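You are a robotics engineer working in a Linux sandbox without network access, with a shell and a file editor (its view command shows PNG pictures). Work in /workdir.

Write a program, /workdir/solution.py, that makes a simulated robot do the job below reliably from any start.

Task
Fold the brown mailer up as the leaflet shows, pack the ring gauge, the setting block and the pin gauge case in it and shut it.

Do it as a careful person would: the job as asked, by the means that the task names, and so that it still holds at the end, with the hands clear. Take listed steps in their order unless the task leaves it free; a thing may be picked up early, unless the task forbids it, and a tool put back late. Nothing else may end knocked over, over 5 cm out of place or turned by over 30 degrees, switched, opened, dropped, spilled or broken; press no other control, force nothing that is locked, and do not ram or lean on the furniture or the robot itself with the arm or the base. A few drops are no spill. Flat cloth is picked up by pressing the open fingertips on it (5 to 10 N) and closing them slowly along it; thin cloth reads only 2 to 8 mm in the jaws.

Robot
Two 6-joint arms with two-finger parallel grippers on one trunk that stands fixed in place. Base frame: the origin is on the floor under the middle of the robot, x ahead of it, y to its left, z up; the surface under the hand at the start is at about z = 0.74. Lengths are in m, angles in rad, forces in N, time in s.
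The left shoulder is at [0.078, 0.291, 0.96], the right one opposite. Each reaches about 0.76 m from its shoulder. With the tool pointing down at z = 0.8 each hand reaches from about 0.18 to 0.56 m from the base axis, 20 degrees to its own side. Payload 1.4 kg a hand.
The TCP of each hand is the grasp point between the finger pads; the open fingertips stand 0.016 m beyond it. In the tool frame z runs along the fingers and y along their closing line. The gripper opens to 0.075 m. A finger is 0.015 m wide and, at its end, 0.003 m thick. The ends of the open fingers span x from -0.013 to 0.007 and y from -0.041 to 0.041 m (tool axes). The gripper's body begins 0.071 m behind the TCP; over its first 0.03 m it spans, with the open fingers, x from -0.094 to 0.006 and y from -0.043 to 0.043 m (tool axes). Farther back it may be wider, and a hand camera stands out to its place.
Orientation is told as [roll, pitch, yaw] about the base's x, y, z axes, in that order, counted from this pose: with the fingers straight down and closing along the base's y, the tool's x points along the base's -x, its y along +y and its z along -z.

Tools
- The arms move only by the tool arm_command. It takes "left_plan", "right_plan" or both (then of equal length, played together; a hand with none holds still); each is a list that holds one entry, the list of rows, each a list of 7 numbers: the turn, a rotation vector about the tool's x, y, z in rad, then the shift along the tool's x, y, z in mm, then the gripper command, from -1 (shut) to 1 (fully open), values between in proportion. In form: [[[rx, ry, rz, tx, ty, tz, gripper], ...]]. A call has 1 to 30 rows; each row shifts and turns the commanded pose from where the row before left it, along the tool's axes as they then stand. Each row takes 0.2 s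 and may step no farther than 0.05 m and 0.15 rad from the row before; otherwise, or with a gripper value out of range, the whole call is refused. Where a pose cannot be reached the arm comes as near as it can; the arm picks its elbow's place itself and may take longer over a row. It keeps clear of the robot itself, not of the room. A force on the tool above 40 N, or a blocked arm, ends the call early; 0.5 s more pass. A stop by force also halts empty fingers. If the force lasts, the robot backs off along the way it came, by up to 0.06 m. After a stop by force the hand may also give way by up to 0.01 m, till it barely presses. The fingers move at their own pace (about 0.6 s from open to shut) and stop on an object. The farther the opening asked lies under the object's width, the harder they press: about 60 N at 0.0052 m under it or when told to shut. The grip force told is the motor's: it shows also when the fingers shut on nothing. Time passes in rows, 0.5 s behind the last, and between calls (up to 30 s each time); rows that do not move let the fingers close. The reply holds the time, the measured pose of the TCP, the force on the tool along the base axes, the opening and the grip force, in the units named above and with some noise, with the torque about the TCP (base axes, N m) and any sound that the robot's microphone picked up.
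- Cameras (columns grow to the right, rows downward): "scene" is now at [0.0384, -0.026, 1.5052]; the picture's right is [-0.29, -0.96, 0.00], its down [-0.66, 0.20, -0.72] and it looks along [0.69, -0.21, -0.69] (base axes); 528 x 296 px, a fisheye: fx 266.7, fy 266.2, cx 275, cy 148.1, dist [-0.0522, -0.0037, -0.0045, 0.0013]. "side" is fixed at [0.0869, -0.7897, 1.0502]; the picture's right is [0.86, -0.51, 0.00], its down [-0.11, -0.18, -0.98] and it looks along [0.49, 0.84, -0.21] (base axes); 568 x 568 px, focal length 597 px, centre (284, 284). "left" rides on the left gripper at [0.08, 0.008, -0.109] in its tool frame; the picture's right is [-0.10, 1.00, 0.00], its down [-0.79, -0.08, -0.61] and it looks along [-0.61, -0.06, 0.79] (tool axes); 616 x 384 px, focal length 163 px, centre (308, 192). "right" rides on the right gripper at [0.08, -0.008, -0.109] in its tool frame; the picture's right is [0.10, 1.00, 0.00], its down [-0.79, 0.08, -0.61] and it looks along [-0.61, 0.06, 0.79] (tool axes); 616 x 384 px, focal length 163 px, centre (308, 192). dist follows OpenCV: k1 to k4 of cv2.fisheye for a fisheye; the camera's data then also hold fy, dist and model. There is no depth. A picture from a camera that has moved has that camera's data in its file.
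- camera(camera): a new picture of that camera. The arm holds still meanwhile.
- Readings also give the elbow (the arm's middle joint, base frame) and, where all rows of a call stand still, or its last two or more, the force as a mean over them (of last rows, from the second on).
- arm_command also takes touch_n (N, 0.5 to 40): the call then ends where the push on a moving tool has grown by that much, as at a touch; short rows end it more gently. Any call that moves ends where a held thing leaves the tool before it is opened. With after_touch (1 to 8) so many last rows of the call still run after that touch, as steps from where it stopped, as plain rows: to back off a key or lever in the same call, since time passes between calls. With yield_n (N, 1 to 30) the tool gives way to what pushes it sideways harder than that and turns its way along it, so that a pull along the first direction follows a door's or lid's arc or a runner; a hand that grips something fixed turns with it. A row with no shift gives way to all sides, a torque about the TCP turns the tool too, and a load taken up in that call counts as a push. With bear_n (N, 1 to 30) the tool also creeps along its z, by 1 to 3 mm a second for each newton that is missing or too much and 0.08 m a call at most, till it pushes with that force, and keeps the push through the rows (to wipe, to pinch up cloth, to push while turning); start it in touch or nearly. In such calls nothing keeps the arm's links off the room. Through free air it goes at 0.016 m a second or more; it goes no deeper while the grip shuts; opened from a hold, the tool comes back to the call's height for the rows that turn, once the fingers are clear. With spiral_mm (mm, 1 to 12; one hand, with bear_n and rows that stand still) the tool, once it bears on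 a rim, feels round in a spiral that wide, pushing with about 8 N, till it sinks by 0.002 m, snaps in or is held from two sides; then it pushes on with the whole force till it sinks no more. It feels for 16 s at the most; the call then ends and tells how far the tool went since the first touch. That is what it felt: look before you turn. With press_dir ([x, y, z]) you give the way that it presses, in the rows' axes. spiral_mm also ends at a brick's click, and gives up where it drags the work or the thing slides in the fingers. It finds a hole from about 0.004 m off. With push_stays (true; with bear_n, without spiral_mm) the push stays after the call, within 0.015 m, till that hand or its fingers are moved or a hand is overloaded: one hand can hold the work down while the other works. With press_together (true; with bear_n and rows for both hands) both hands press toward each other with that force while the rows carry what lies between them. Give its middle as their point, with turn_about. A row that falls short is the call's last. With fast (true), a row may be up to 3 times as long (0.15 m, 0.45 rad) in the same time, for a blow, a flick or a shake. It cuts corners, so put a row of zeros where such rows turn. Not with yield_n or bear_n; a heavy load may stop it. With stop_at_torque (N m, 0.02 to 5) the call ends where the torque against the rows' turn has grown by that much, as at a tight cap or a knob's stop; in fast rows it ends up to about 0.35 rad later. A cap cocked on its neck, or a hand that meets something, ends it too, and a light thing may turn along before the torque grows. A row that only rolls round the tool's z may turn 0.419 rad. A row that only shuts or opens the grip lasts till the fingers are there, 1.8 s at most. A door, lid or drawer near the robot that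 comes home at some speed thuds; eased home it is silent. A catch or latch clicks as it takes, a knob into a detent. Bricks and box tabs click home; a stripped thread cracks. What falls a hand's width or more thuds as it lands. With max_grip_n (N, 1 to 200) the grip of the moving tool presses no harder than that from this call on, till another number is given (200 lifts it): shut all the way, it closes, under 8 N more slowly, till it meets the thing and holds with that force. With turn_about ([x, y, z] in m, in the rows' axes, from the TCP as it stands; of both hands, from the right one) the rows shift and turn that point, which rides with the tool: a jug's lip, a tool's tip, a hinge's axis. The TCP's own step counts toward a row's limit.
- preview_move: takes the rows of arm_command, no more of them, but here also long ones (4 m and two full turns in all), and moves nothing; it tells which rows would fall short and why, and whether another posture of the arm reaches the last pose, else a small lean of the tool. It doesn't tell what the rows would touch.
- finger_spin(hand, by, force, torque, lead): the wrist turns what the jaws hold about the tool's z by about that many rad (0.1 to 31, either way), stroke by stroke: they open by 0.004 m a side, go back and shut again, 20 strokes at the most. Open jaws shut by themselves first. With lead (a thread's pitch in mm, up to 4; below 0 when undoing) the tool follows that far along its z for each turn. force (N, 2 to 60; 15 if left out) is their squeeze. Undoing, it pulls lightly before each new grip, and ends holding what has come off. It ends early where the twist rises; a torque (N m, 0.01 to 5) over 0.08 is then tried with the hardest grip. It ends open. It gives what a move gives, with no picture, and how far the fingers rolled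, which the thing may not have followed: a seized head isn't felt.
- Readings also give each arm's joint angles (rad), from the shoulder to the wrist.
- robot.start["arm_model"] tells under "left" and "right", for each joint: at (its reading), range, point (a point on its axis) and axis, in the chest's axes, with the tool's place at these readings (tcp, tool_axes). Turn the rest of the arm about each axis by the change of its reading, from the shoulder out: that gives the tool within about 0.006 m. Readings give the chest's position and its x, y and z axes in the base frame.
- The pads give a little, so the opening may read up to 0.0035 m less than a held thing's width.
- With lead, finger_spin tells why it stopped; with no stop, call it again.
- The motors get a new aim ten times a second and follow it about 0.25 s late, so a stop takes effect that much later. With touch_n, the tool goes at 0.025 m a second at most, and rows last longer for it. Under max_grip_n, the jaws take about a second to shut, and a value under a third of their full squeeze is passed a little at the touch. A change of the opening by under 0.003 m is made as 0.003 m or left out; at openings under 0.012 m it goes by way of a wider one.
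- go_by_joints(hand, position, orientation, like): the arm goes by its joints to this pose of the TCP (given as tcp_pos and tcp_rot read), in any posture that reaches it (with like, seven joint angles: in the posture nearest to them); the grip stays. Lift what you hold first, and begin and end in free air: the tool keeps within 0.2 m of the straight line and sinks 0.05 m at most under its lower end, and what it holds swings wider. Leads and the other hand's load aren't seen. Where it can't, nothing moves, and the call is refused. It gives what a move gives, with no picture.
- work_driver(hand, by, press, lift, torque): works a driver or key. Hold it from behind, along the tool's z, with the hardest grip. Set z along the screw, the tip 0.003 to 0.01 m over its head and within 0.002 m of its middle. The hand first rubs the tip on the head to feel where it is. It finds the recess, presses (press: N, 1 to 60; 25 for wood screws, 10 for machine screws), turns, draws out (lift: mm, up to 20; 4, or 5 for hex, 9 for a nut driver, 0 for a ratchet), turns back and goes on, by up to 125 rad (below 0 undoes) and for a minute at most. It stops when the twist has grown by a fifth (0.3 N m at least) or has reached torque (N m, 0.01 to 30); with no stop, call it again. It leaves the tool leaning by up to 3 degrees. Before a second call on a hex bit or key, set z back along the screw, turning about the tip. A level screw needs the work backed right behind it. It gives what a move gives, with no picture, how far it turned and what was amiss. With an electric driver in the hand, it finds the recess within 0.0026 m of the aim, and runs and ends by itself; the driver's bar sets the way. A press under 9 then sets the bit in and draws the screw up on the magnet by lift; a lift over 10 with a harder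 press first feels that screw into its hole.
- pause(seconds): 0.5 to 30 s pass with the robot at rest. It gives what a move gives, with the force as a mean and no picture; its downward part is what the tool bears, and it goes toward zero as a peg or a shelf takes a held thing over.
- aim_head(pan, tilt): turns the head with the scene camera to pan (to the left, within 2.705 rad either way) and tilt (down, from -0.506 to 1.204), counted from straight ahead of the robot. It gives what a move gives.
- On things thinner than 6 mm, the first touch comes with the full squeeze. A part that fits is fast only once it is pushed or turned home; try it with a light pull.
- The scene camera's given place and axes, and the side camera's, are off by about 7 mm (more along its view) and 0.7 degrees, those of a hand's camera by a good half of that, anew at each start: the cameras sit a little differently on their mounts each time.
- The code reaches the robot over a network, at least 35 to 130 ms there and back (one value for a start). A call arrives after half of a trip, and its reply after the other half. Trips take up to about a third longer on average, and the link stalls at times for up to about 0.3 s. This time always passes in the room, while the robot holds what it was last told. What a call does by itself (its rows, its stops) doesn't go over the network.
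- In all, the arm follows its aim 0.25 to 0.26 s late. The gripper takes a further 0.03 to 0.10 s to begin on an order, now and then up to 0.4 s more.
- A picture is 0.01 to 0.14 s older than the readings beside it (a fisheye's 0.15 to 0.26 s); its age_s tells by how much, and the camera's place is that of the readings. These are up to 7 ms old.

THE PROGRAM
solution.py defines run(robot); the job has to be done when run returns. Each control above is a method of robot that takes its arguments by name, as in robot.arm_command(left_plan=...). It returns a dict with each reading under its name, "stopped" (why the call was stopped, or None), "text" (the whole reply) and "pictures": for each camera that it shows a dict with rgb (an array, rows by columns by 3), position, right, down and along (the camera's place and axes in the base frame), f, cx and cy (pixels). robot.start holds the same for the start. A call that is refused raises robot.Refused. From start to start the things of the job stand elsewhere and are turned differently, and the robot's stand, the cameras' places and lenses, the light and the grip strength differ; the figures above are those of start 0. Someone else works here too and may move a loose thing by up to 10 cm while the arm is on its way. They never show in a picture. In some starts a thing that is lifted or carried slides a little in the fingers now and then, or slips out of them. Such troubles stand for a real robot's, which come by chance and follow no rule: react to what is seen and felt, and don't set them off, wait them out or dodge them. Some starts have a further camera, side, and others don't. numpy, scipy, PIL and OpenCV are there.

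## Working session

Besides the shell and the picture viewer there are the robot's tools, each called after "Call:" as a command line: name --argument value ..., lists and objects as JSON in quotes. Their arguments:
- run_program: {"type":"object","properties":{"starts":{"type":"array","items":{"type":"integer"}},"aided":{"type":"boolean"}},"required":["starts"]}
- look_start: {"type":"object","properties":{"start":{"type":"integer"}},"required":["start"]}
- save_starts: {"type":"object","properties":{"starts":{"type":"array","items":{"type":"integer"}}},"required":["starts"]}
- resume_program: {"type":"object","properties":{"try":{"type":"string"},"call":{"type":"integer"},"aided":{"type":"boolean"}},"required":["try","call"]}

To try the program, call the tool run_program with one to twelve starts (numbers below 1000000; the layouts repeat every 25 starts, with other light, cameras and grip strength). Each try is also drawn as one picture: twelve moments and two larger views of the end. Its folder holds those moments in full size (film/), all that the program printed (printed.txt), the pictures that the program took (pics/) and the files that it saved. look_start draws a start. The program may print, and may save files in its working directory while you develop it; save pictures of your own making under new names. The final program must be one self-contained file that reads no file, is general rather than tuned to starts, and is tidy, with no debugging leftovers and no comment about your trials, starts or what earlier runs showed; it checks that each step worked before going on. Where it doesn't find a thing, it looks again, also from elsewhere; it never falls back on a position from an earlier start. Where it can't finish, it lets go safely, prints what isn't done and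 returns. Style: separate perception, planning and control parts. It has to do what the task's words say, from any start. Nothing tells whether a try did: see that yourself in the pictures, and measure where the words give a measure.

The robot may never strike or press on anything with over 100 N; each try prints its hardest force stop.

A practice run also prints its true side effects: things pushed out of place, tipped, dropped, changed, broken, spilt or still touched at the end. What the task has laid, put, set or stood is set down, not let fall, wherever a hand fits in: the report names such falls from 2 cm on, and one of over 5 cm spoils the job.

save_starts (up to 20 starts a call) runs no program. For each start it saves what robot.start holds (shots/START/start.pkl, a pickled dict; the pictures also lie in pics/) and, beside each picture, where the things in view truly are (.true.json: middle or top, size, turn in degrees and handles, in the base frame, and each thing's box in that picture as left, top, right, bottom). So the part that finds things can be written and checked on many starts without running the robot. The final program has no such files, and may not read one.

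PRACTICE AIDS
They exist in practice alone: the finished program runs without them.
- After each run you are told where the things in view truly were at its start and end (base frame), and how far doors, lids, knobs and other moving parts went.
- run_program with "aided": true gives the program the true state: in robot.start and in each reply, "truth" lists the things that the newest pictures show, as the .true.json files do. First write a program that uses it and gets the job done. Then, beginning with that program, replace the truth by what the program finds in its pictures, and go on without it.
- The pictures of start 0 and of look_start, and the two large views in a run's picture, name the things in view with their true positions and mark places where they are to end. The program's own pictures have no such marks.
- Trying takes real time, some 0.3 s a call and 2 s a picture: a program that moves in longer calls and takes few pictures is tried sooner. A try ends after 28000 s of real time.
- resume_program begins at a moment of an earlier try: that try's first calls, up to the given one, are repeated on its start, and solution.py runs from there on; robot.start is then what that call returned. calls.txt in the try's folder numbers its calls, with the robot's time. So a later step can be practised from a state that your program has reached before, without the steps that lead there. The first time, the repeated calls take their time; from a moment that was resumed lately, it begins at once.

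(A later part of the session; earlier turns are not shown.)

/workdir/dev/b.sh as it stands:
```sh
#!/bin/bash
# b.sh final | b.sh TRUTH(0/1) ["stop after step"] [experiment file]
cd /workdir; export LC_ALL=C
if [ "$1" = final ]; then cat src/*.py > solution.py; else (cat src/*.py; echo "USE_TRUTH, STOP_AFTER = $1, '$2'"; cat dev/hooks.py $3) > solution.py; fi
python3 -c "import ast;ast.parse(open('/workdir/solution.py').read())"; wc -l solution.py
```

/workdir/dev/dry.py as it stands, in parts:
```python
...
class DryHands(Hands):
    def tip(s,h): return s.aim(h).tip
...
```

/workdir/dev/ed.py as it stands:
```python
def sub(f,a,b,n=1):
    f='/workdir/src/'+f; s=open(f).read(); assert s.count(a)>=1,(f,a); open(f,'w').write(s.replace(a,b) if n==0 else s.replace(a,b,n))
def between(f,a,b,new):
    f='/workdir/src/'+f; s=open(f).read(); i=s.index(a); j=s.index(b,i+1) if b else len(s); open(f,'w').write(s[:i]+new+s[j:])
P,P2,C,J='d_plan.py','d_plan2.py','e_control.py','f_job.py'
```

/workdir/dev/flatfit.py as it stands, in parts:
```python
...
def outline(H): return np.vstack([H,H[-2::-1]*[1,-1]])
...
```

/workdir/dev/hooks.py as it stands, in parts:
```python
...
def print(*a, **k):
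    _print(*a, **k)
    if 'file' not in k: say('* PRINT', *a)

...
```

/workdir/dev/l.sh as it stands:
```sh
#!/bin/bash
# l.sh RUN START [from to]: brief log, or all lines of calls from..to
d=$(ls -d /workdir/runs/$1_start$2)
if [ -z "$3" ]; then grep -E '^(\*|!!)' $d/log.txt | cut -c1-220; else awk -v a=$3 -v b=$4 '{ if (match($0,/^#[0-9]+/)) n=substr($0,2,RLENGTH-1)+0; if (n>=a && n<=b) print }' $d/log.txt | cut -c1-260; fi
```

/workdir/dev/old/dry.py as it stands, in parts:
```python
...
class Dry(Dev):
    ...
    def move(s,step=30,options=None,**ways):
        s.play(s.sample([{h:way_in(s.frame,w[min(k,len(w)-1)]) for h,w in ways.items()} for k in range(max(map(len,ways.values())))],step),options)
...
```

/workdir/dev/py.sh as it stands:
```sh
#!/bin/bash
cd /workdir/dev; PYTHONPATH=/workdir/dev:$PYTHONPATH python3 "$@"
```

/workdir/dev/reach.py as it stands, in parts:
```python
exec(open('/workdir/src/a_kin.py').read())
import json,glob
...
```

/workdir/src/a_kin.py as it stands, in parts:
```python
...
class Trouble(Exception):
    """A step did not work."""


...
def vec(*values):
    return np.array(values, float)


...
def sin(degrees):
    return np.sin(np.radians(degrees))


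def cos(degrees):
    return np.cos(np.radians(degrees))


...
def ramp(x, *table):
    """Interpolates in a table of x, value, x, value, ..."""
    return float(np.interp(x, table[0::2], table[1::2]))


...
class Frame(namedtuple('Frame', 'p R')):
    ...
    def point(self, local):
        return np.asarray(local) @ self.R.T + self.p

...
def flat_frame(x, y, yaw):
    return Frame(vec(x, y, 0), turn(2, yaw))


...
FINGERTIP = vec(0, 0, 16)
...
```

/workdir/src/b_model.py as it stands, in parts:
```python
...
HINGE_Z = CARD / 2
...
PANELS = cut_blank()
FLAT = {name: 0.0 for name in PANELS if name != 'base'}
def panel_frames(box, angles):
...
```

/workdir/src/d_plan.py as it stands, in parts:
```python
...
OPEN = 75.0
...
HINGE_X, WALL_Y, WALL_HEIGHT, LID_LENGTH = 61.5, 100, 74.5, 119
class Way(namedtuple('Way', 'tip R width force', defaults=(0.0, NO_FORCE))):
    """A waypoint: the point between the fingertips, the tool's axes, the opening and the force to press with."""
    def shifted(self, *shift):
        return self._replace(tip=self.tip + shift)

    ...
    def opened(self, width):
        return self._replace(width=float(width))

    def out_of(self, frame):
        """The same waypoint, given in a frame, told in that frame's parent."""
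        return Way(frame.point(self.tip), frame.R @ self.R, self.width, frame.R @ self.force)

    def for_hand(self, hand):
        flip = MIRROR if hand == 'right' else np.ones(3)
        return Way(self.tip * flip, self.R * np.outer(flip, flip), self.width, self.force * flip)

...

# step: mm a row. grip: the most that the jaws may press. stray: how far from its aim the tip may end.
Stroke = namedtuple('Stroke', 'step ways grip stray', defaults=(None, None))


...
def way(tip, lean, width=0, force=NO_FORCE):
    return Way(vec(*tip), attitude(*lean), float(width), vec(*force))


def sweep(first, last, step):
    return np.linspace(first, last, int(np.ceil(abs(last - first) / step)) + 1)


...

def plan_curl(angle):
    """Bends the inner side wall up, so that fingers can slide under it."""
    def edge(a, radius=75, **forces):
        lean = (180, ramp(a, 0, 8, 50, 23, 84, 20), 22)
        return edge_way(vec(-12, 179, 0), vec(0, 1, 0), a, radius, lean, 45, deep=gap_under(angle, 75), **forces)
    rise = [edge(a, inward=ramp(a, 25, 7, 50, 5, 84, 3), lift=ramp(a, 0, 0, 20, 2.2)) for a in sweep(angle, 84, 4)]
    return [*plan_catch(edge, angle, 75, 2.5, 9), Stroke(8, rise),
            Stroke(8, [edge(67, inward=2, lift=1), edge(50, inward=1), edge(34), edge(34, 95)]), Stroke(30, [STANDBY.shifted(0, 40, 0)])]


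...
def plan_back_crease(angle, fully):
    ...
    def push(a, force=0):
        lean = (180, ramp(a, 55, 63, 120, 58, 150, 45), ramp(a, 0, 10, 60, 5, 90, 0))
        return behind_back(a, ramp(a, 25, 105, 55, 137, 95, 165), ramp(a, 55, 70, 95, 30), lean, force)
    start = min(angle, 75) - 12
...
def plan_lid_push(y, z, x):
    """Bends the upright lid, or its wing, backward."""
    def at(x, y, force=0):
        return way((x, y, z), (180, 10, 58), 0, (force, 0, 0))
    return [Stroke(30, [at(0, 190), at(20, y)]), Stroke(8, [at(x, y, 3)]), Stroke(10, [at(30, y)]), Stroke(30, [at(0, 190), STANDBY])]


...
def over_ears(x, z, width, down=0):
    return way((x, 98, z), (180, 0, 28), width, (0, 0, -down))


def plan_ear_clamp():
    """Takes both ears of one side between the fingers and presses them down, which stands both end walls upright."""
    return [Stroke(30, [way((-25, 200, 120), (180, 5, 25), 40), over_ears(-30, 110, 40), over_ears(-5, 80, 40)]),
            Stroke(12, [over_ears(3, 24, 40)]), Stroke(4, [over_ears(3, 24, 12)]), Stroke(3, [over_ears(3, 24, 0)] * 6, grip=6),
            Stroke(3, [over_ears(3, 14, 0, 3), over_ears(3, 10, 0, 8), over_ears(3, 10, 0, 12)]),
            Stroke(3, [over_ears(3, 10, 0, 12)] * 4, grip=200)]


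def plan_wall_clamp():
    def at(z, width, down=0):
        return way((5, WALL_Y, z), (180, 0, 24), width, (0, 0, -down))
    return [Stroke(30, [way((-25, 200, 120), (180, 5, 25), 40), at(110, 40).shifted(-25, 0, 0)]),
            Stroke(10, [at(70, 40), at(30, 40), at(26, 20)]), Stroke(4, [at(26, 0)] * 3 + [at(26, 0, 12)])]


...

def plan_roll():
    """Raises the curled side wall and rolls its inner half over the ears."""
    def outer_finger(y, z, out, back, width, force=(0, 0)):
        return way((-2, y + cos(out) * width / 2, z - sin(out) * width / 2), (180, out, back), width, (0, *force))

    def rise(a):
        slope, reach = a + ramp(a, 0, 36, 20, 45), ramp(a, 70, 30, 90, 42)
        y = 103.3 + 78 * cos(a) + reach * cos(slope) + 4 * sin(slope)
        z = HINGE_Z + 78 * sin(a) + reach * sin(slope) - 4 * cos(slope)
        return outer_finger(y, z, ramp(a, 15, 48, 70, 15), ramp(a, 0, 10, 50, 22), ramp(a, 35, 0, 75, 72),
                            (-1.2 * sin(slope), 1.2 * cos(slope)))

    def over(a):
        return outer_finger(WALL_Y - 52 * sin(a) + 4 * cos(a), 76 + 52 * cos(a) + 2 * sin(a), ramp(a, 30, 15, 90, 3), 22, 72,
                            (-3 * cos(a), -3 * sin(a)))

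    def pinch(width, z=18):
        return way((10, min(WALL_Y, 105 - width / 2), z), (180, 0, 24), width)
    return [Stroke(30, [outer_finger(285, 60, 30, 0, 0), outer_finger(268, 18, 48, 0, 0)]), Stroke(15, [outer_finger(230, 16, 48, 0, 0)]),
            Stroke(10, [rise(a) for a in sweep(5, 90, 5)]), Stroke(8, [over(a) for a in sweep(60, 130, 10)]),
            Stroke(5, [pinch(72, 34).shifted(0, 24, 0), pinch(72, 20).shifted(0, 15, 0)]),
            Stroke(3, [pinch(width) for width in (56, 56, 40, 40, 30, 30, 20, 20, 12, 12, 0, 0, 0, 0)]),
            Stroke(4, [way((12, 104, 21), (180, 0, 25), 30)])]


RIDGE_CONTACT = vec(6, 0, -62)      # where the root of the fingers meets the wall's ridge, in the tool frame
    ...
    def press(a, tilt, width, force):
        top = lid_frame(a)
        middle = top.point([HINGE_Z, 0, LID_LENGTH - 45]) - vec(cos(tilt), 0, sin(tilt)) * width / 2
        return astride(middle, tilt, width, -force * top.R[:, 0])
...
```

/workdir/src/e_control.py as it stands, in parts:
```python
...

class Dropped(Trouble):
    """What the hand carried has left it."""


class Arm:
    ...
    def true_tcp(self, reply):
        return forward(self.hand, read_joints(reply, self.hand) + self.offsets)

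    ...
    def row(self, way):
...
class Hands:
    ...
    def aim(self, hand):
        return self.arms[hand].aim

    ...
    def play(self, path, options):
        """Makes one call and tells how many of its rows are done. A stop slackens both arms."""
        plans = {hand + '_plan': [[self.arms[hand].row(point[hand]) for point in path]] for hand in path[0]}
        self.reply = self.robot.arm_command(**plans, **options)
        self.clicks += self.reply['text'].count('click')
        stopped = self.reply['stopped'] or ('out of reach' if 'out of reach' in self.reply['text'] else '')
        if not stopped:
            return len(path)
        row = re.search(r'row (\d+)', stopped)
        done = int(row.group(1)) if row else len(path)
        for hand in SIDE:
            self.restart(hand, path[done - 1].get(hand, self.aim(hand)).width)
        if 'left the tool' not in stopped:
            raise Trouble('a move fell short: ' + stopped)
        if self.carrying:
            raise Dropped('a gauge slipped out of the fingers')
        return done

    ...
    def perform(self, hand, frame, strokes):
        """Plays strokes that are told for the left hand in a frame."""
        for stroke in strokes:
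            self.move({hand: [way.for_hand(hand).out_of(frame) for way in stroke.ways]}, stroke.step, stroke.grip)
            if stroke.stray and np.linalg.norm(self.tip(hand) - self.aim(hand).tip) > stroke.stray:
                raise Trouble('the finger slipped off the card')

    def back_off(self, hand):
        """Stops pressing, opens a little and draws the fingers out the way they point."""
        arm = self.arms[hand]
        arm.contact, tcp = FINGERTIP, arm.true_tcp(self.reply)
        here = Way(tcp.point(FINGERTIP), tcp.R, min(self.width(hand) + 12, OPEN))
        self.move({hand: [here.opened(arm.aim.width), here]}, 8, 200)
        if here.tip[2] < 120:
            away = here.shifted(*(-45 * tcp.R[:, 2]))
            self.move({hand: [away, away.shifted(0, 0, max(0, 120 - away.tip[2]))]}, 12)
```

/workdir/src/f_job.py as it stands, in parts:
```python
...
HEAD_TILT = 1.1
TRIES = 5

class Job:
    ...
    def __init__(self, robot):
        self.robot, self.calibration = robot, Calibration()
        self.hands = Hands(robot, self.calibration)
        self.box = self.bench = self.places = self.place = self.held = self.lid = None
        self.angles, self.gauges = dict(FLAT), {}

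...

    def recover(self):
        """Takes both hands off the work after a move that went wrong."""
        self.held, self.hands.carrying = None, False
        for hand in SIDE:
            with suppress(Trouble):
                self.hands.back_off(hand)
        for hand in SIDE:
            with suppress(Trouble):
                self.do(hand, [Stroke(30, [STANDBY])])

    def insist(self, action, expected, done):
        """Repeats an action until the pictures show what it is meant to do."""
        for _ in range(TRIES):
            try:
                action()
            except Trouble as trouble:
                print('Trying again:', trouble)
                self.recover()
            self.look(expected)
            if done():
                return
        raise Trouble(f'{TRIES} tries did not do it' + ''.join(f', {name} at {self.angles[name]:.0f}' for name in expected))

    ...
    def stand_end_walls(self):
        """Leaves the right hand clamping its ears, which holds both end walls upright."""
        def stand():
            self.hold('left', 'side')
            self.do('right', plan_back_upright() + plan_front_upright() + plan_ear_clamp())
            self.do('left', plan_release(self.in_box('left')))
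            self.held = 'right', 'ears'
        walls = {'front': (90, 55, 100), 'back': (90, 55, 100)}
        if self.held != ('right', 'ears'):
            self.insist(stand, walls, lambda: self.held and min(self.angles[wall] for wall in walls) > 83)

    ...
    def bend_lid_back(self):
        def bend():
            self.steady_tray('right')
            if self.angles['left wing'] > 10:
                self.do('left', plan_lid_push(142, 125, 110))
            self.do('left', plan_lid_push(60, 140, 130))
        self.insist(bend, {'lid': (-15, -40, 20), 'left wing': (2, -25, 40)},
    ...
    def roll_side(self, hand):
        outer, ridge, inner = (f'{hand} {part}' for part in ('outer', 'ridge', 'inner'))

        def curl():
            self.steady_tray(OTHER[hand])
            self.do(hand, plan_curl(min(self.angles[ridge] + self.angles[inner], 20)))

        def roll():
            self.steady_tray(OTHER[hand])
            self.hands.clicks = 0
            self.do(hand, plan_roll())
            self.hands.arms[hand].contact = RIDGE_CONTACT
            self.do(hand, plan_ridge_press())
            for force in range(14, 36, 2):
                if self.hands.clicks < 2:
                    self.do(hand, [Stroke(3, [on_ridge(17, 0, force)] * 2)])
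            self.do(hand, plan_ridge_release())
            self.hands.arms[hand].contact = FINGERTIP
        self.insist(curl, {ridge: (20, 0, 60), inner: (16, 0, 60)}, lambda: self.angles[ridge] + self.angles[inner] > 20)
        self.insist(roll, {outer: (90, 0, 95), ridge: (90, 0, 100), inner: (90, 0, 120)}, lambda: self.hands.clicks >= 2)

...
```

```bash
cd /workdir; PYTHONPATH=dev python3 - <<'EOF'
from ed import *
sub(P, "ramp(a, 25, 105, 55, 137, 95, 165)", "ramp(a, 55, 140, 95, 165)")
sub('a_kin.py', '''    """A step did not work."""
''', '''    """A step cannot be done."""


class Mishap(Trouble):
    """A move went wrong, and may be tried again."""
''')
sub(C, "class Dropped(Trouble):", "class Dropped(Mishap):")
sub(C, "raise Trouble('a move fell short: ' + stopped)", "raise Mishap('a move fell short: ' + stopped)")
sub(C, "raise Trouble('the finger slipped off the card')", "raise Mishap('the finger slipped off the card')")
sub(P, '''# step: mm a row. grip: the most that the jaws may press. stray: how far from its aim the tip may end.
Stroke = namedtuple('Stroke', 'step ways grip stray', defaults=(None, None))''', '''# step: mm a row. grip: the most that the jaws may press. stray: how far from its aim the tip may end.
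# exact: whether what the tip misses one waypoint by is made up for in the next.
Stroke = namedtuple('Stroke', 'step ways grip stray exact', defaults=(None, None, False))''')
sub(C, '''            self.move({hand: [way.for_hand(hand).out_of(frame) for way in stroke.ways]}, stroke.step, stroke.grip)
''', '''            self.move({hand: [way.for_hand(hand).out_of(frame) for way in stroke.ways]}, stroke.step, stroke.grip)
''')
sub(P, '''
# exact: whether what the tip misses one waypoint by is made up for in the next.
Stroke = namedtuple('Stroke', 'step ways grip stray exact', defaults=(None, None, False))''', '''
Stroke = namedtuple('Stroke', 'step ways grip stray', defaults=(None, None))''')
between(C, "    def back_off(self, hand):", None, '''    def back_off(self, hand):
        """Stops pressing, opens the jaws and draws the fingers out the way they point."""
        arm = self.arms[hand]
        arm.contact, tcp = FINGERTIP, arm.true_tcp(self.reply)
        here = Way(tcp.point(FINGERTIP), tcp.R, arm.aim.width)
        free = here.opened(OPEN).shifted(0, 0, (OPEN - self.width(hand)) / 2 * abs(tcp.R[2, 1]))
        self.move({hand: [here, free]}, 8, 200)
        if here.tip[2] < 120:
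            away = free.shifted(*(-45 * tcp.R[:, 2]))
            self.move({hand: [away, away.shifted(0, 0, max(0, 120 - away.tip[2]))]}, 12)
''')
# ear clamp further toward the back ear
between(P, "    return [Stroke(30, [way((-25, 200, 120), (180, 5, 25), 40), over_ears(-30, 110, 40)", "def plan_wall_clamp", '''    return [Stroke(30, [way((-25, 200, 120), (180, 5, 25), 40), over_ears(-30, 110, 40), over_ears(-5, 80, 40)]),
            Stroke(12, [over_ears(11, 26, 40)]), Stroke(4, [over_ears(11, 26, 12)]), Stroke(3, [over_ears(11, 26, 0)] * 6, grip=6),
            Stroke(3, [over_ears(11, 14, 0, 3), over_ears(11, 10, 0, 8), over_ears(11, 10, 0, 14)]),
            Stroke(3, [over_ears(11, 10, 0, 14)] * 4, grip=200)]


''')
sub(P, '''        return way((x, y, z), (180, 10, 58), 0, (force, 0, 0))''', '''        return way((x, y, z), (180, ramp(y, 0, 22, 60, 10), 58), 0, (force, 0, 0))''')
sub(J, "plan_lid_push(60, 140, 130)", "plan_lid_push(10, 140, 130)")
between(P, "def plan_roll():", "RIDGE_CONTACT", '''def plan_roll():
    """Raises the curled side wall with one finger, rolls its inner half over the ears and pinches both halves."""
    def finger(y, z, out, back, width, force=(0, 0)):
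        return way((-2, y + cos(out) * width / 2, z - sin(out) * width / 2), (180, out, back), width, (0, *force))

    def rise(a):
        slope, reach = a + ramp(a, 0, 36, 20, 45), ramp(a, 70, 30, 90, 42)
        y = 103.3 + 78 * cos(a) + reach * cos(slope) + 4 * sin(slope)
        z = HINGE_Z + 78 * sin(a) + reach * sin(slope) - 4 * cos(slope)
        return finger(y, z, ramp(a, 15, 48, 70, 15), ramp(a, 0, 10, 50, 22), ramp(a, 35, 0, 75, OPEN), (-1.2 * sin(slope), 1.2 * cos(slope)))

    def over(a):
        radius, force = ramp(a, 90, 52, 170, 56), ramp(a, 120, 3, 160, 1)
        y, z = WALL_Y - radius * sin(a) + 3 * cos(a), 76 + radius * cos(a) + 2 * sin(a)
        width = min(OPEN, 105 - y + ramp(a, 100, 26, 125, 10, 150, 0))
        return finger(y, z, ramp(a, 30, 15, 90, 3, 150, 0), 22, width, (-force * cos(a), -force * sin(a)))

    def pinch(width, z=18):
        return way((6, WALL_Y, z), (180, 0, 24), width)
    return [Stroke(30, [finger(285, 60, 30, 0, 0), finger(268, 18, 48, 0, 0)]), Stroke(15, [finger(230, 16, 48, 0, 0)]),
            Stroke(10, [rise(a) for a in sweep(5, 90, 5)]), Stroke(8, [over(a) for a in sweep(60, 120, 10)]),
            Stroke(4, [over(a) for a in sweep(125, 170, 5)] + [pinch(0)] * 4), Stroke(4, [pinch(30, 21).shifted(6, 4, 0)])]


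''')
sub(P, "def plan_curl(angle):", '''def side_edge_height(hand, angles):
    inner = PANELS[f'{hand} inner']
    return panel_frames(flat_frame(0, 0, 0), angles)[f'{hand} inner'].point(vec(*inner.outline[-1], 0))[2]


def plan_curl(height):''')
sub(P, '''    """Bends the inner side wall up, so that fingers can slide under it."""
''', '''    """Bends the inner side wall, whose edge is at some height, further up, so that fingers can slide under it."""
    angle = ramp(height, 0, 0, 26, 20)

''')
sub(J, "plan_curl(min(self.angles[ridge] + self.angles[inner], 20))", "plan_curl(side_edge_height(hand, self.angles))")
sub(J, "{ridge: (20, 0, 60), inner: (16, 0, 60)}, lambda: self.angles[ridge] + self.angles[inner] > 20)", "{inner: (20, 0, 60), ridge: (10, 0, 40)}, lambda: side_edge_height(hand, self.angles) > 25)")
sub(J, '''            except Trouble as trouble:
                print('Trying again:', trouble)
                self.recover()''', '''            except Mishap as mishap:
                self.count(mishap)
                self.recover()''')
sub(J, "    def recover(self):", '''    def count(self, mishap):
        self.mishaps += 1
        if self.mishaps > MISHAPS:
            raise Trouble(f'too much went wrong; at last {mishap}')
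        print('Trying again:', mishap)

    def recover(self):''')
sub(J, "TRIES = 5", "TRIES, MISHAPS = 5, 10")
sub(J, "self.angles, self.gauges = dict(FLAT), {}", "self.angles, self.gauges, self.mishaps = dict(FLAT), {}, 0")
EOF
cat >> dev/hooks.py <<'EOF'
TRIES, MISHAPS = 3, 0
EOF
dev/py.sh dry.py 736 248 570 P | grep -E "^ +(1[3-9][0-9]) " | cut -c1-200 | head -30
```

```text
  137 stand the end walls up [14] r(53 -132 141) : Rw r -6@4(-6 8 -12)
  138 stand the end walls up [12] r(108 -132 133) : Rw r -6@11(-13 0 -12)
  146 stand the end walls up [4] r(11 -98 26) : Rfe r -0@3(7 6 -43); Rbe r -0@3(-29 6 -15)
  147 stand the end walls up [7] r(11 -98 26) : Rfe r -4@2(7 0 -43); Rbe r -6@2(-33 0 -15)
  166 lock the left side wal [3] l(-2 230 16) : Li l -4@2(-23 -7 -12)
  169 lock the left side wal [17] l(6 100 18) : Lfe l -6@14(7 -2 -18); Lbe l -6@14(-31 -1 -18)
  170 lock the left side wal [4] l(12 104 21) : Lfe l -6@0(-2 -4 -12); Lbe l -6@0(-8 -4 -15); Lw l -1@3(-92 38 -55)
  171 lock the left side wal [7] l(38 110 28) : Lw l -1@0(-92 38 -55)
  172 lock the left side wal [8] l(38 110 17) : Lid l -2@2(-92 -41 -55); Lw l -2@2(-92 41 -55)
  179 lock the right side wa [9] l(5 100 26) : Lfe l -6@2(7 -2 -18); Lbe l -5@2(-33 0 -15); Lo l -6@2(-12 3 -18); Lt l -6@2(-37 0 -20); Li l -6@2(7 -4 -18)
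  180 lock the right side wa [9] r(11 -98 12) : Rfe r -6@4(-3 0 -23); Rbe r -6@4(-14 0 -25)
  189 lock the right side wa [3] r(-2 -230 16) : Ri r -4@2(-23 7 -12)
  192 lock the right side wa [17] r(6 -100 18) : Rfe r -6@14(7 2 -18); Rbe r -6@14(-31 1 -18)
  193 lock the right side wa [4] r(12 -104 21) : Rfe r -6@0(-2 4 -12); Rbe r -6@0(-8 4 -15)
  195 lock the right side wa [8] r(38 -110 17) : Lid r -2@2(-92 41 -55); Rw r -1@2(-92 -18 -55)
```

```bash
cd /workdir; dev/b.sh 1
```

```text
1918 solution.py
```

Call:
resume_program --try "092_start2" --call 221 --aided true

```text
start 2: the program ran to its end; ended at 613 s after 75 calls; force stops 0; side effects: none; picture: runs/093_start2/film.png
truly, at the start (base frame, m): brown mailer middle [0.389, 0.031, 0.741], turned -88.0 degrees; ring gauge middle [0.727, 0.368, 0.748], turned -105.0 degrees; brown mailer inside top [0.393, 0.031, 0.743], turned -88.0 degrees; setting block middle [0.535, 0.274, 0.748], turned 149.0 degrees; pin gauge case middle [0.511, -0.377, 0.748], turned -105.0 degrees; brown mailer right front ear middle [0.297, -0.1, 0.741], turned to -0.0 degrees (shut 90.0, open 0.0); brown mailer front wall middle [0.292, 0.027, 0.741], turned to 0.0 degrees (shut 90.0, open 0.0); brown mailer right outer wall middle [0.394, -0.109, 0.741], turned to -0.0 degrees (shut 90.0, open 0.0); brown mailer right wall top middle [0.396, -0.149, 0.741], turned to 0.0 degrees (shut 90.0, open 0.0); brown mailer right inner wall middle [0.397, -0.188, 0.741], turned to 0.0 degrees (shut 90.0, open 0.0); brown mailer right back ear middle [0.491, -0.093, 0.741], turned to 0.0 degrees (shut 90.0, open 0.0); brown mailer left front ear middle [0.288, 0.155, 0.741], turned to -0.0 degrees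 (shut 90.0, open 0.0); brown mailer back wall middle [0.488, 0.034, 0.741], turned to -0.0 degrees (shut 90.0, open 0.0); brown mailer left inner wall middle [0.382, 0.25, 0.741], turned to 0.0 degrees (shut 90.0, open 0.0); brown mailer left outer wall middle [0.385, 0.171, 0.741], turned to 0.0 degrees (shut 90.0, open 0.0); brown mailer left wall top middle [0.383, 0.211, 0.741], turned to 0.0 degrees (shut 90.0, open 0.0)
truly, at the end (base frame, m): brown mailer middle [0.383, 0.014, 0.741], turned -90.0 degrees; ring gauge middle [0.727, 0.368, 0.748], turned -105.0 degrees; brown mailer inside top [0.387, 0.014, 0.743], turned -90.0 degrees; setting block middle [0.543, 0.361, 0.748], turned -172.0 degrees; pin gauge case middle [0.511, -0.377, 0.748], turned -105.0 degrees; brown mailer left inner wall middle [0.385, 0.233, 0.742], turned to 0.6 degrees (shut 90.0, open 0.0); brown mailer left lid wing middle [0.457, 0.131, 0.874], turned to 19.2 degrees (shut 90.0, open 0.0); brown mailer right inner wall middle [0.381, -0.206, 0.742], turned to 0.5 degrees (shut 90.0, open 0.0); brown mailer left wall top middle [0.384, 0.193, 0.742], turned to -0.7 degrees (shut 90.0, open 0.0); brown mailer right wall top middle [0.381, -0.166, 0.742], turned to -0.5 degrees (shut 90.0, open 0.0); brown mailer left outer wall middle [0.384, 0.154, 0.742], turned to 0.1 degrees (shut 90.0, open 0.0); brown mailer right lid wing middle [0.464, -0.107, 0.873], turned to -0.7 degrees (shut 90.0, open 0.0); brown mailer left front ear middle [0.343, 0.113, 0.781], turned to 92.4 degrees (shut 90.0, open 0.0); brown mailer left back ear middle [0.423, 0.113, 0.781], turned to 89.9 degrees (shut 90.0, open 0.0); brown mailer right outer wall middle [0.382, -0.126, 0.742], turned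 to 0.0 degrees (shut 90.0, open 0.0); brown mailer right front ear middle [0.342, -0.087, 0.781], turned to 87.2 degrees (shut 90.0, open 0.0)
truly, parts that move: brown mailer right front ear turns from 90 (shut) to 0 (open) degrees: -0 at the start, -13.7 to 172 on the way, 87.2 at the end; brown mailer front wall turns from 90 (shut) to 0 (open) degrees: 0 at the start, 0 to 143.9 on the way, 80.2 at the end; brown mailer right outer wall turns from 90 (shut) to 0 (open) degrees: -0 at the start, -0.4 to 2.6 on the way, 0 at the end; brown mailer right wall top turns from 90 (shut) to 0 (open) degrees: 0 at the start, -0.9 to 8.1 on the way, -0.5 at the end; brown mailer right inner wall turns from 90 (shut) to 0 (open) degrees: 0 at the start, 0 to 7 on the way, 0.5 at the end; brown mailer right back ear turns from 90 (shut) to 0 (open) degrees: 0 at the start, -26.1 to 172 on the way, 88.5 at the end; brown mailer left front ear turns from 90 (shut) to 0 (open) degrees: -0 at the start, -13.7 to 172 on the way, 92.4 at the end; brown mailer back wall turns from 90 (shut) to 0 (open) degrees: -0 at the start, -0 to 147.9 on the way, 81 at the end
Could not stand the end walls upright: 3 tries did not do it, front at 81, back at 92
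```

```bash
cd /workdir; dev/l.sh 093 2
```

```text
* restored /workdir/runs/092_start2/marks.pkl 7
* == stand the end walls upright (resume at 221; 0 s real)
* look #240 2s box (376 1 1) err(0 1 0) F=79/82 B=90/92
* look #244 1s box (377 1 1) err(-1 0 0) B=92/84
* look #265 2s box (376 0 1) err(1 1 0) F=79/81 B=94/92
* look #269 1s box (378 4 1) err(-1 1 0) B=92/83
* look #290 2s box (378 4 1) err(0 0 0) F=79/81 B=93/92
* PRINT Could not stand the end walls upright: 3 tries did not do it, front at 81, back at 92
* end 296 F=80 B=81 Lfe=92 Lo=0 Lt=-1 Li=1 Rfe=87 Rbe=88 Ro=0 Rt=-0 Ri=0 Lbe=90 Lw=19 Lid=0 T=0 Rw=-1
```

```bash
cd /workdir; dev/l.sh 093 2 230 240; PYTHONPATH=dev python3 - <<'EOF'
from ed import *
sub(J, "lambda: self.held and min(self.angles[wall] for wall in walls) > 83)", "lambda: self.held and self.angles['front'] > 70 and self.angles['back'] > 83)")
sub(P, "over_ears(11,", "over_ears(9,", 0)
EOF
dev/b.sh 1
```

```text
#230 | r18 (-5 -98 80) e(-1 -2 -2) F(-2 -1 1) w40
#231 | r5 (11 -98 26) e(-6 -5 -6) F(-2 0 2) w40
#232 | r4 (11 -98 26) e(-3 -4 -5) F(-1 -1 1) w12
#233 | r7 (11 -98 26) e(-3 -5 -5) F(0 0 2) w3   >> Rfe=90
#234 | r8 (11 -98 10) e(-8 -7 0) F(-3 -1 23) w3   >> F=82 B=92 Rfe=89 Rbe=89
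#235 | r4 (11 -98 10) e(-8 -7 0) F(-3 -2 23) w3
#236 | l10 (-10 187 57) e(1 -4 3) F(0 0 -1) w64
#237 | l7 (0 240 120) e(0 0 2) F(-1 0 -1) w70   >> Rw=-1
* look #240 2s box (376 1 1) err(0 1 0) F=79/82 B=90/92
1918 solution.py
```

Call:
resume_program --try "092_start2" --call 221 --aided true

```text
start 2: the program ran to its end; ended at 928 s after 213 calls; force stops 0; side effects: none; picture: runs/094_start2/film.png
truly, at the start (base frame, m): brown mailer middle [0.389, 0.031, 0.741], turned -88.0 degrees; ring gauge middle [0.727, 0.368, 0.748], turned -105.0 degrees; brown mailer inside top [0.393, 0.031, 0.743], turned -88.0 degrees; setting block middle [0.535, 0.274, 0.748], turned 149.0 degrees; pin gauge case middle [0.511, -0.377, 0.748], turned -105.0 degrees; brown mailer right front ear middle [0.297, -0.1, 0.741], turned to -0.0 degrees (shut 90.0, open 0.0); brown mailer front wall middle [0.292, 0.027, 0.741], turned to 0.0 degrees (shut 90.0, open 0.0); brown mailer right outer wall middle [0.394, -0.109, 0.741], turned to -0.0 degrees (shut 90.0, open 0.0); brown mailer right wall top middle [0.396, -0.149, 0.741], turned to 0.0 degrees (shut 90.0, open 0.0); brown mailer right inner wall middle [0.397, -0.188, 0.741], turned to 0.0 degrees (shut 90.0, open 0.0); brown mailer right back ear middle [0.491, -0.093, 0.741], turned to 0.0 degrees (shut 90.0, open 0.0); brown mailer left front ear middle [0.288, 0.155, 0.741], turned to -0.0 degrees (shut 90.0, open 0.0); brown mailer back wall middle [0.488, 0.034, 0.741], turned to -0.0 degrees (shut 90.0, open 0.0); brown mailer left inner wall middle [0.382, 0.25, 0.741], turned to 0.0 degrees (shut 90.0, open 0.0); brown mailer left outer wall middle [0.385, 0.171, 0.741],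 turned to 0.0 degrees (shut 90.0, open 0.0); brown mailer left wall top middle [0.383, 0.211, 0.741], turned to 0.0 degrees (shut 90.0, open 0.0)
truly, at the end (base frame, m): brown mailer middle [0.4, 0.0, 0.741], turned -92.0 degrees; brown mailer inside top [0.404, 0.0, 0.743], turned -92.0 degrees; brown mailer left wall top middle [0.403, 0.1, 0.814], turned to 91.0 degrees (shut 90.0, open 0.0); brown mailer right wall top middle [0.397, -0.1, 0.814], turned to 92.8 degrees (shut 90.0, open 0.0); brown mailer left outer wall middle [0.403, 0.103, 0.778], turned to 89.6 degrees (shut 90.0, open 0.0); brown mailer left front ear middle [0.368, 0.101, 0.777], turned to 89.6 degrees (shut 90.0, open 0.0); brown mailer left inner wall middle [0.403, 0.096, 0.778], turned to 88.5 degrees (shut 90.0, open 0.0); brown mailer right outer wall middle [0.397, -0.104, 0.778], turned to 89.6 degrees (shut 90.0, open 0.0); brown mailer left back ear middle [0.436, 0.099, 0.776], turned to 89.6 degrees (shut 90.0, open 0.0); brown mailer right front ear middle [0.363, -0.099, 0.777], turned to 89.6 degrees (shut 90.0, open 0.0); brown mailer right inner wall middle [0.397, -0.097, 0.778], turned to 86.6 degrees (shut 90.0, open 0.0); brown mailer right back ear middle [0.43, -0.101, 0.776], turned to 89.6 degrees (shut 90.0, open 0.0); brown mailer right lid wing middle [0.399, -0.087, 0.785], turned to 101.5 degrees (shut 90.0, open 0.0); brown mailer lid middle [0.4, 0.0, 0.812], turned to 91.5 degrees (shut 90.0, open 0.0); brown mailer tuck flap middle [0.341, 0.001, 0.777], turned to 88.1 degrees (shut 90.0, open 0.0); brown mailer front wall middle [0.338, 0.002, 0.778], turned to 89.4 degrees (shut 90.0, open 0.0)
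truly, parts that move: brown mailer right front ear turns from 90 (shut) to 0 (open) degrees: -0 at the start, -0 to 92.5 on the way, 89.6 at the end; brown mailer front wall turns from 90 (shut) to 0 (open) degrees: 0 at the start, 0 to 92.2 on the way, 89.4 at the end; brown mailer right outer wall turns from 90 (shut) to 0 (open) degrees: -0 at the start, -0 to 90.3 on the way, 89.6 at the end; brown mailer right wall top turns from 90 (shut) to 0 (open) degrees: 0 at the start, -0.7 to 99.1 on the way, 92.8 at the end; brown mailer right inner wall turns from 90 (shut) to 0 (open) degrees: 0 at the start, 0 to 111.4 on the way, 86.6 at the end; brown mailer right back ear turns from 90 (shut) to 0 (open) degrees: 0 at the start, 0 to 90.6 on the way, 89.6 at the end; brown mailer left front ear turns from 90 (shut) to 0 (open) degrees: -0 at the start, -0 to 92.8 on the way, 89.6 at the end; brown mailer back wall turns from 90 (shut) to 0 (open) degrees: -0 at the start, -0 to 92.2 on the way, 90.7 at the end
setting block [ 1. -1.  3.]
ring gauge [-2. 47.  3.]
pin gauge case [ 25. -53.   3.]
DONE
```

```bash
cd /workdir; dev/l.sh 094 2 230 330
```

```text
#230 | r18 (-5 -98 80) e(-1 -1 -2) F(-2 -2 1) w40
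#231 | r5 (9 -98 26) e(-4 -4 -5) F(0 1 1) w40
#232 | r4 (9 -98 26) e(-4 -4 -5) F(1 1 2) w12
#233 | r7 (9 -98 26) e(-4 -4 -5) F(-1 0 2) w3   >> Rfe=90 Rbe=91
#234 | r8 (9 -98 10) e(-9 -6 -2) F(-2 0 20) w3   >> F=83 B=92 Rbe=90
#235 | r4 (9 -98 10) e(-9 -6 -2) F(-3 -1 21) w3
#236 | l10 (-10 187 57) e(1 -4 3) F(-1 0 -2) w64   >> F=84
#237 | l7 (0 240 120) e(0 1 2) F(-1 0 -1) w70   >> Lid=2
* look #240 2s box (377 1 1) err(0 1 0) F=81/84 B=92/92 Rw=-8/2
* == bend the lid out of the way (resume at 240; 45 s real)
#241 | l15 (20 142 125) e(0 0 -2) F(-3 2 1) w0
#242 | l12 (110 142 125) e(7 6 4) F(-4 2 0) w0   >> Lw=-39 Lid=-3 box=(379 1 0)
#243 | l8 (30 142 125) e(2 9 2) F(3 1 0) w0   >> Lw=30
#244 | l15 (0 240 120) e(-1 0 -1) F(-4 0 -1) w70   >> F=85 Lw=3
#245 | l20 (20 10 140) e(0 0 -1) F(-1 3 0) w0   >> Lid=1
#246 | l14 (130 10 140) e(-6 -4 -6) F(-7 2 0) w0   >> Rfe=88 Lid=-46 box=(389 3 -4)
#247 | l10 (30 10 140) e(1 0 1) F(2 -1 0) w0   >> Ri=0 Lid=-21
#248 | l20 (0 240 120) e(0 1 -1) F(-4 -1 -1) w70   >> F=86
* look #251 2s box (389 3 -4) err(-1 1 0) Lid=-21/-21? Lw=-4/3
* == lock the left side wall (resume at 251; 80 s real)
#252 | l13 (-12 240 14) e(-3 0 -3) F(0 0 2) w45
#253 | l14 (-12 232 6) e(-3 2 0) F(0 9 9) w46
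#254 | l22 (-12 166 85) e(-6 -3 1) F(-2 2 2) w45   >> Lt=16 Li=74 Rfe=89 box=(387 2 -3)
#255 | l12 (-12 236 63) e(1 -1 1) F(0 0 -2) w45   >> Lt=4 Li=28
#256 | l12 (0 280 120) e(0 0 0) F(-3 -2 0) w71
* look #259 2s box (387 2 -3) err(-1 1 0) Lt=11/4 Li=19/28
#260 | l15 (-2 268 18) e(0 1 1) F(-1 0 1) w0
#261 | l3 (-2 230 16) e(-1 0 0) F(4 2 -1) w0   >> Li=29
#262 | l26 (-2 113 102) e(-1 1 -2) F(-2 3 1) w74   >> Lo=85 Lt=11 Li=51 Ro=1
#263 | l12 (-2 85 50) e(-4 7 -5) F(1 0 3) w66   >> B=91 Lo=90 Lt=18 Li=115 Lbe=95
#264 | l17 (6 100 18) e(-9 4 6) F(-3 -1 8) w8   >> Lfe=90 Lt=56 Li=123 Lbe=90
#265 | l4 (12 104 21) e(-8 -2 -2) F(-3 0 0) w30   >> Lt=48 Li=120 Rfe=88 Rbe=89
#266 | l7 (38 110 28) e(-6 -5 -2) F(2 -2 -2) w37   >> Lt=42 Li=126 Lw=0
#267 | l8 (38 110 17) e(-4 -6 2) F(-3 0 17) w37   >> Lt=45 Li=122
#268 | l13 (38 110 17) e(-3 -3 1) F(-2 1 16) w18   >> Lt=69 Li=111 box=(388 2 -3)
#269 | l2 (38 110 17) e(-4 -3 0) F(-1 1 18) w18
#270 | l2 (38 110 17) e(-4 -3 0) F(-2 1 20) w18
#271 | l2 (38 110 17) e(-4 -3 0) F(-1 1 23) w18
#272 | l2 (38 110 17) e(-4 -3 -1) F(-4 2 25) w18   >> Lt=70 Li=110
#273 | l2 (38 110 17) e(-6 -2 -2) F(-2 2 26) w18
#274 | l2 (38 110 17) e(-8 0 -6) F(-1 1 26) w18
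#275 | l2 (38 110 17) e(-9 -1 -7) F(0 1 28) w18
#276 | l2 (38 110 17) e(-10 -1 -8) F(-1 2 28) w16
#277 | l2 (38 110 17) e(-11 -1 -8) F(-1 2 31) w16   >> Lt=71
#278 | l2 (38 110 17) e(-11 -3 -11) F(0 4 34) w14   >> Lt=94 Li=87 Ro=0
!! #278 ['heard: click, click']
#279 | l12 (38 110 30) e(-4 -1 -1) F(2 -1 -2) w40   >> Li=86
#280 | l11 (-20 98 105) e(-2 2 -1) F(2 0 -1) w40   >> F=87
#281 | l16 (0 240 120) e(0 0 -1) F(-2 -1 0) w70
#283 pic left   >> Lid=-20
* look #284 2s box (388 2 -3) err(-1 -1 1) Lo=86/90 Lt=96/94 Li=84/86?
* == lock the right side wall (resume at 284; 182 s real)
#285 | l16 (-20 100 110) e(0 1 0) F(-3 4 0) w39
#286 | l10 (5 100 26) e(-2 2 -2) F(0 1 2) w20
#287 | l9 (5 100 26) e(-4 3 -4) F(-1 0 13) w9   >> Lt=93 Li=87
#288 | r9 (5 -99 12) e(-2 -7 -5) F(-2 0 1) w34   >> Rt=0
#289 | r11 (-20 -98 105) e(-1 -2 0) F(0 -1 -2) w34
#290 | r16 (0 -240 120) e(-1 -2 -2) F(-4 1 -1) w70
* look #291 1s box (388 2 -3) err(-2 2 0)
#292 | r14 (-12 -240 14) e(-4 -2 -4) F(0 0 2) w44
#293 | r14 (-12 -232 6) e(-5 2 -1) F(-1 -7 7) w45   >> box=(388 4 -3)
#294 | r22 (-12 -166 85) e(-5 -3 2) F(-4 -5 5) w44   >> Rt=51 Ri=30 box=(387 5 -3)
#295 | r12 (-12 -236 62) e(0 -3 1) F(2 1 -3) w44   >> Rt=21 Ri=11
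#296 | r12 (0 -280 120) e(0 -2 -3) F(-2 2 0) w70
* look #299 2s box (387 5 -3) err(-1 2 0) Rt=10/21 Ri=18/11
#300 | r15 (-2 -268 18) e(4 -4 -2) F(-2 2 2) w0
#301 | r3 (-2 -230 16) e(-3 -1 -2) F(3 -1 -1) w0
#302 | r26 (-2 -113 102) e(-3 -3 -4) F(-2 -2 1) w75   >> Rfe=89 Ro=87 Rt=34 Ri=17 Rw=1
#303 | r12 (-2 -85 50) e(-7 -11 -8) F(0 0 3) w66   >> Rfe=90 Rbe=90 Ro=90 Rt=99 Ri=36
#304 | r17 (6 -100 18) e(-10 -3 7) F(-3 0 14) w8   >> F=86 Rt=69 Ri=111 box=(388 5 -3)
#305 | r4 (12 -104 21) e(-6 -4 -5) F(-2 -1 0) w30   >> Rt=77 Ri=102
#306 | r7 (38 -110 28) e(-4 -3 -3) F(1 0 -1) w37   >> Rt=79 Ri=100
#307 | r8 (38 -110 17) e(-3 -3 -2) F(-1 0 16) w37   >> Rt=94 Ri=86
!! #307 ['heard: click, click']
#308 | r13 (38 -110 17) e(-3 0 -2) F(-2 -2 16) w24
#309 | r9 (38 -110 30) e(-6 -3 -3) F(0 1 -3) w40
#310 | r11 (-20 -98 105) e(-1 -2 0) F(1 0 -1) w40
#311 | r16 (0 -240 120) e(-1 -3 -1) F(-3 1 0) w71   >> F=89
* look #314 2s box (388 5 -3) err(0 0 1) Ro=97/90? Rt=87/94 Ri=104/86?
* == pack the setting block (resume at 314; 303 s real)
#315 | l8 (4 97 28) e(-1 4 -4) F(1 0 0) w34   >> Lt=92
#316 | l9 (-20 98 105) e(0 1 2) F(0 0 -1) w34
#317 | l16 (0 240 120) e(-1 0 0) F(-2 -1 -1) w71
* look #318 1s box (388 5 -3) err(-1 2 0) Ri=104/86
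#319 | l13 (-37 339 265) e(0 1 -1) F(-2 0 -1) w0 | r13 (1 -350 265) e(-1 -3 -1) F(-5 0 -3) w0
* locate setting block (534 365 7) err (-2 -2 -2)
#321 | l10 (113 365 64) e(-1 -1 -1) F(-2 -1 1) w58
#323 | l3 (99 363 131) e(2 0 3) F(3 1 -1) w58
#324 | l9 (110 377 64) e(-2 1 -1) F(-2 0 2) w58
#326 | l3 (100 367 131) e(1 1 3) F(0 0 -2) w58
#327 | l9 (114 374 64) e(-2 0 -2) F(0 0 2) w58
#329 | l3 (120 374 36) e(-3 1 -2) F(0 1 1) w58
#330 | l3 (128 375 14) e(0 1 1) F(-3 0 2) w58
```

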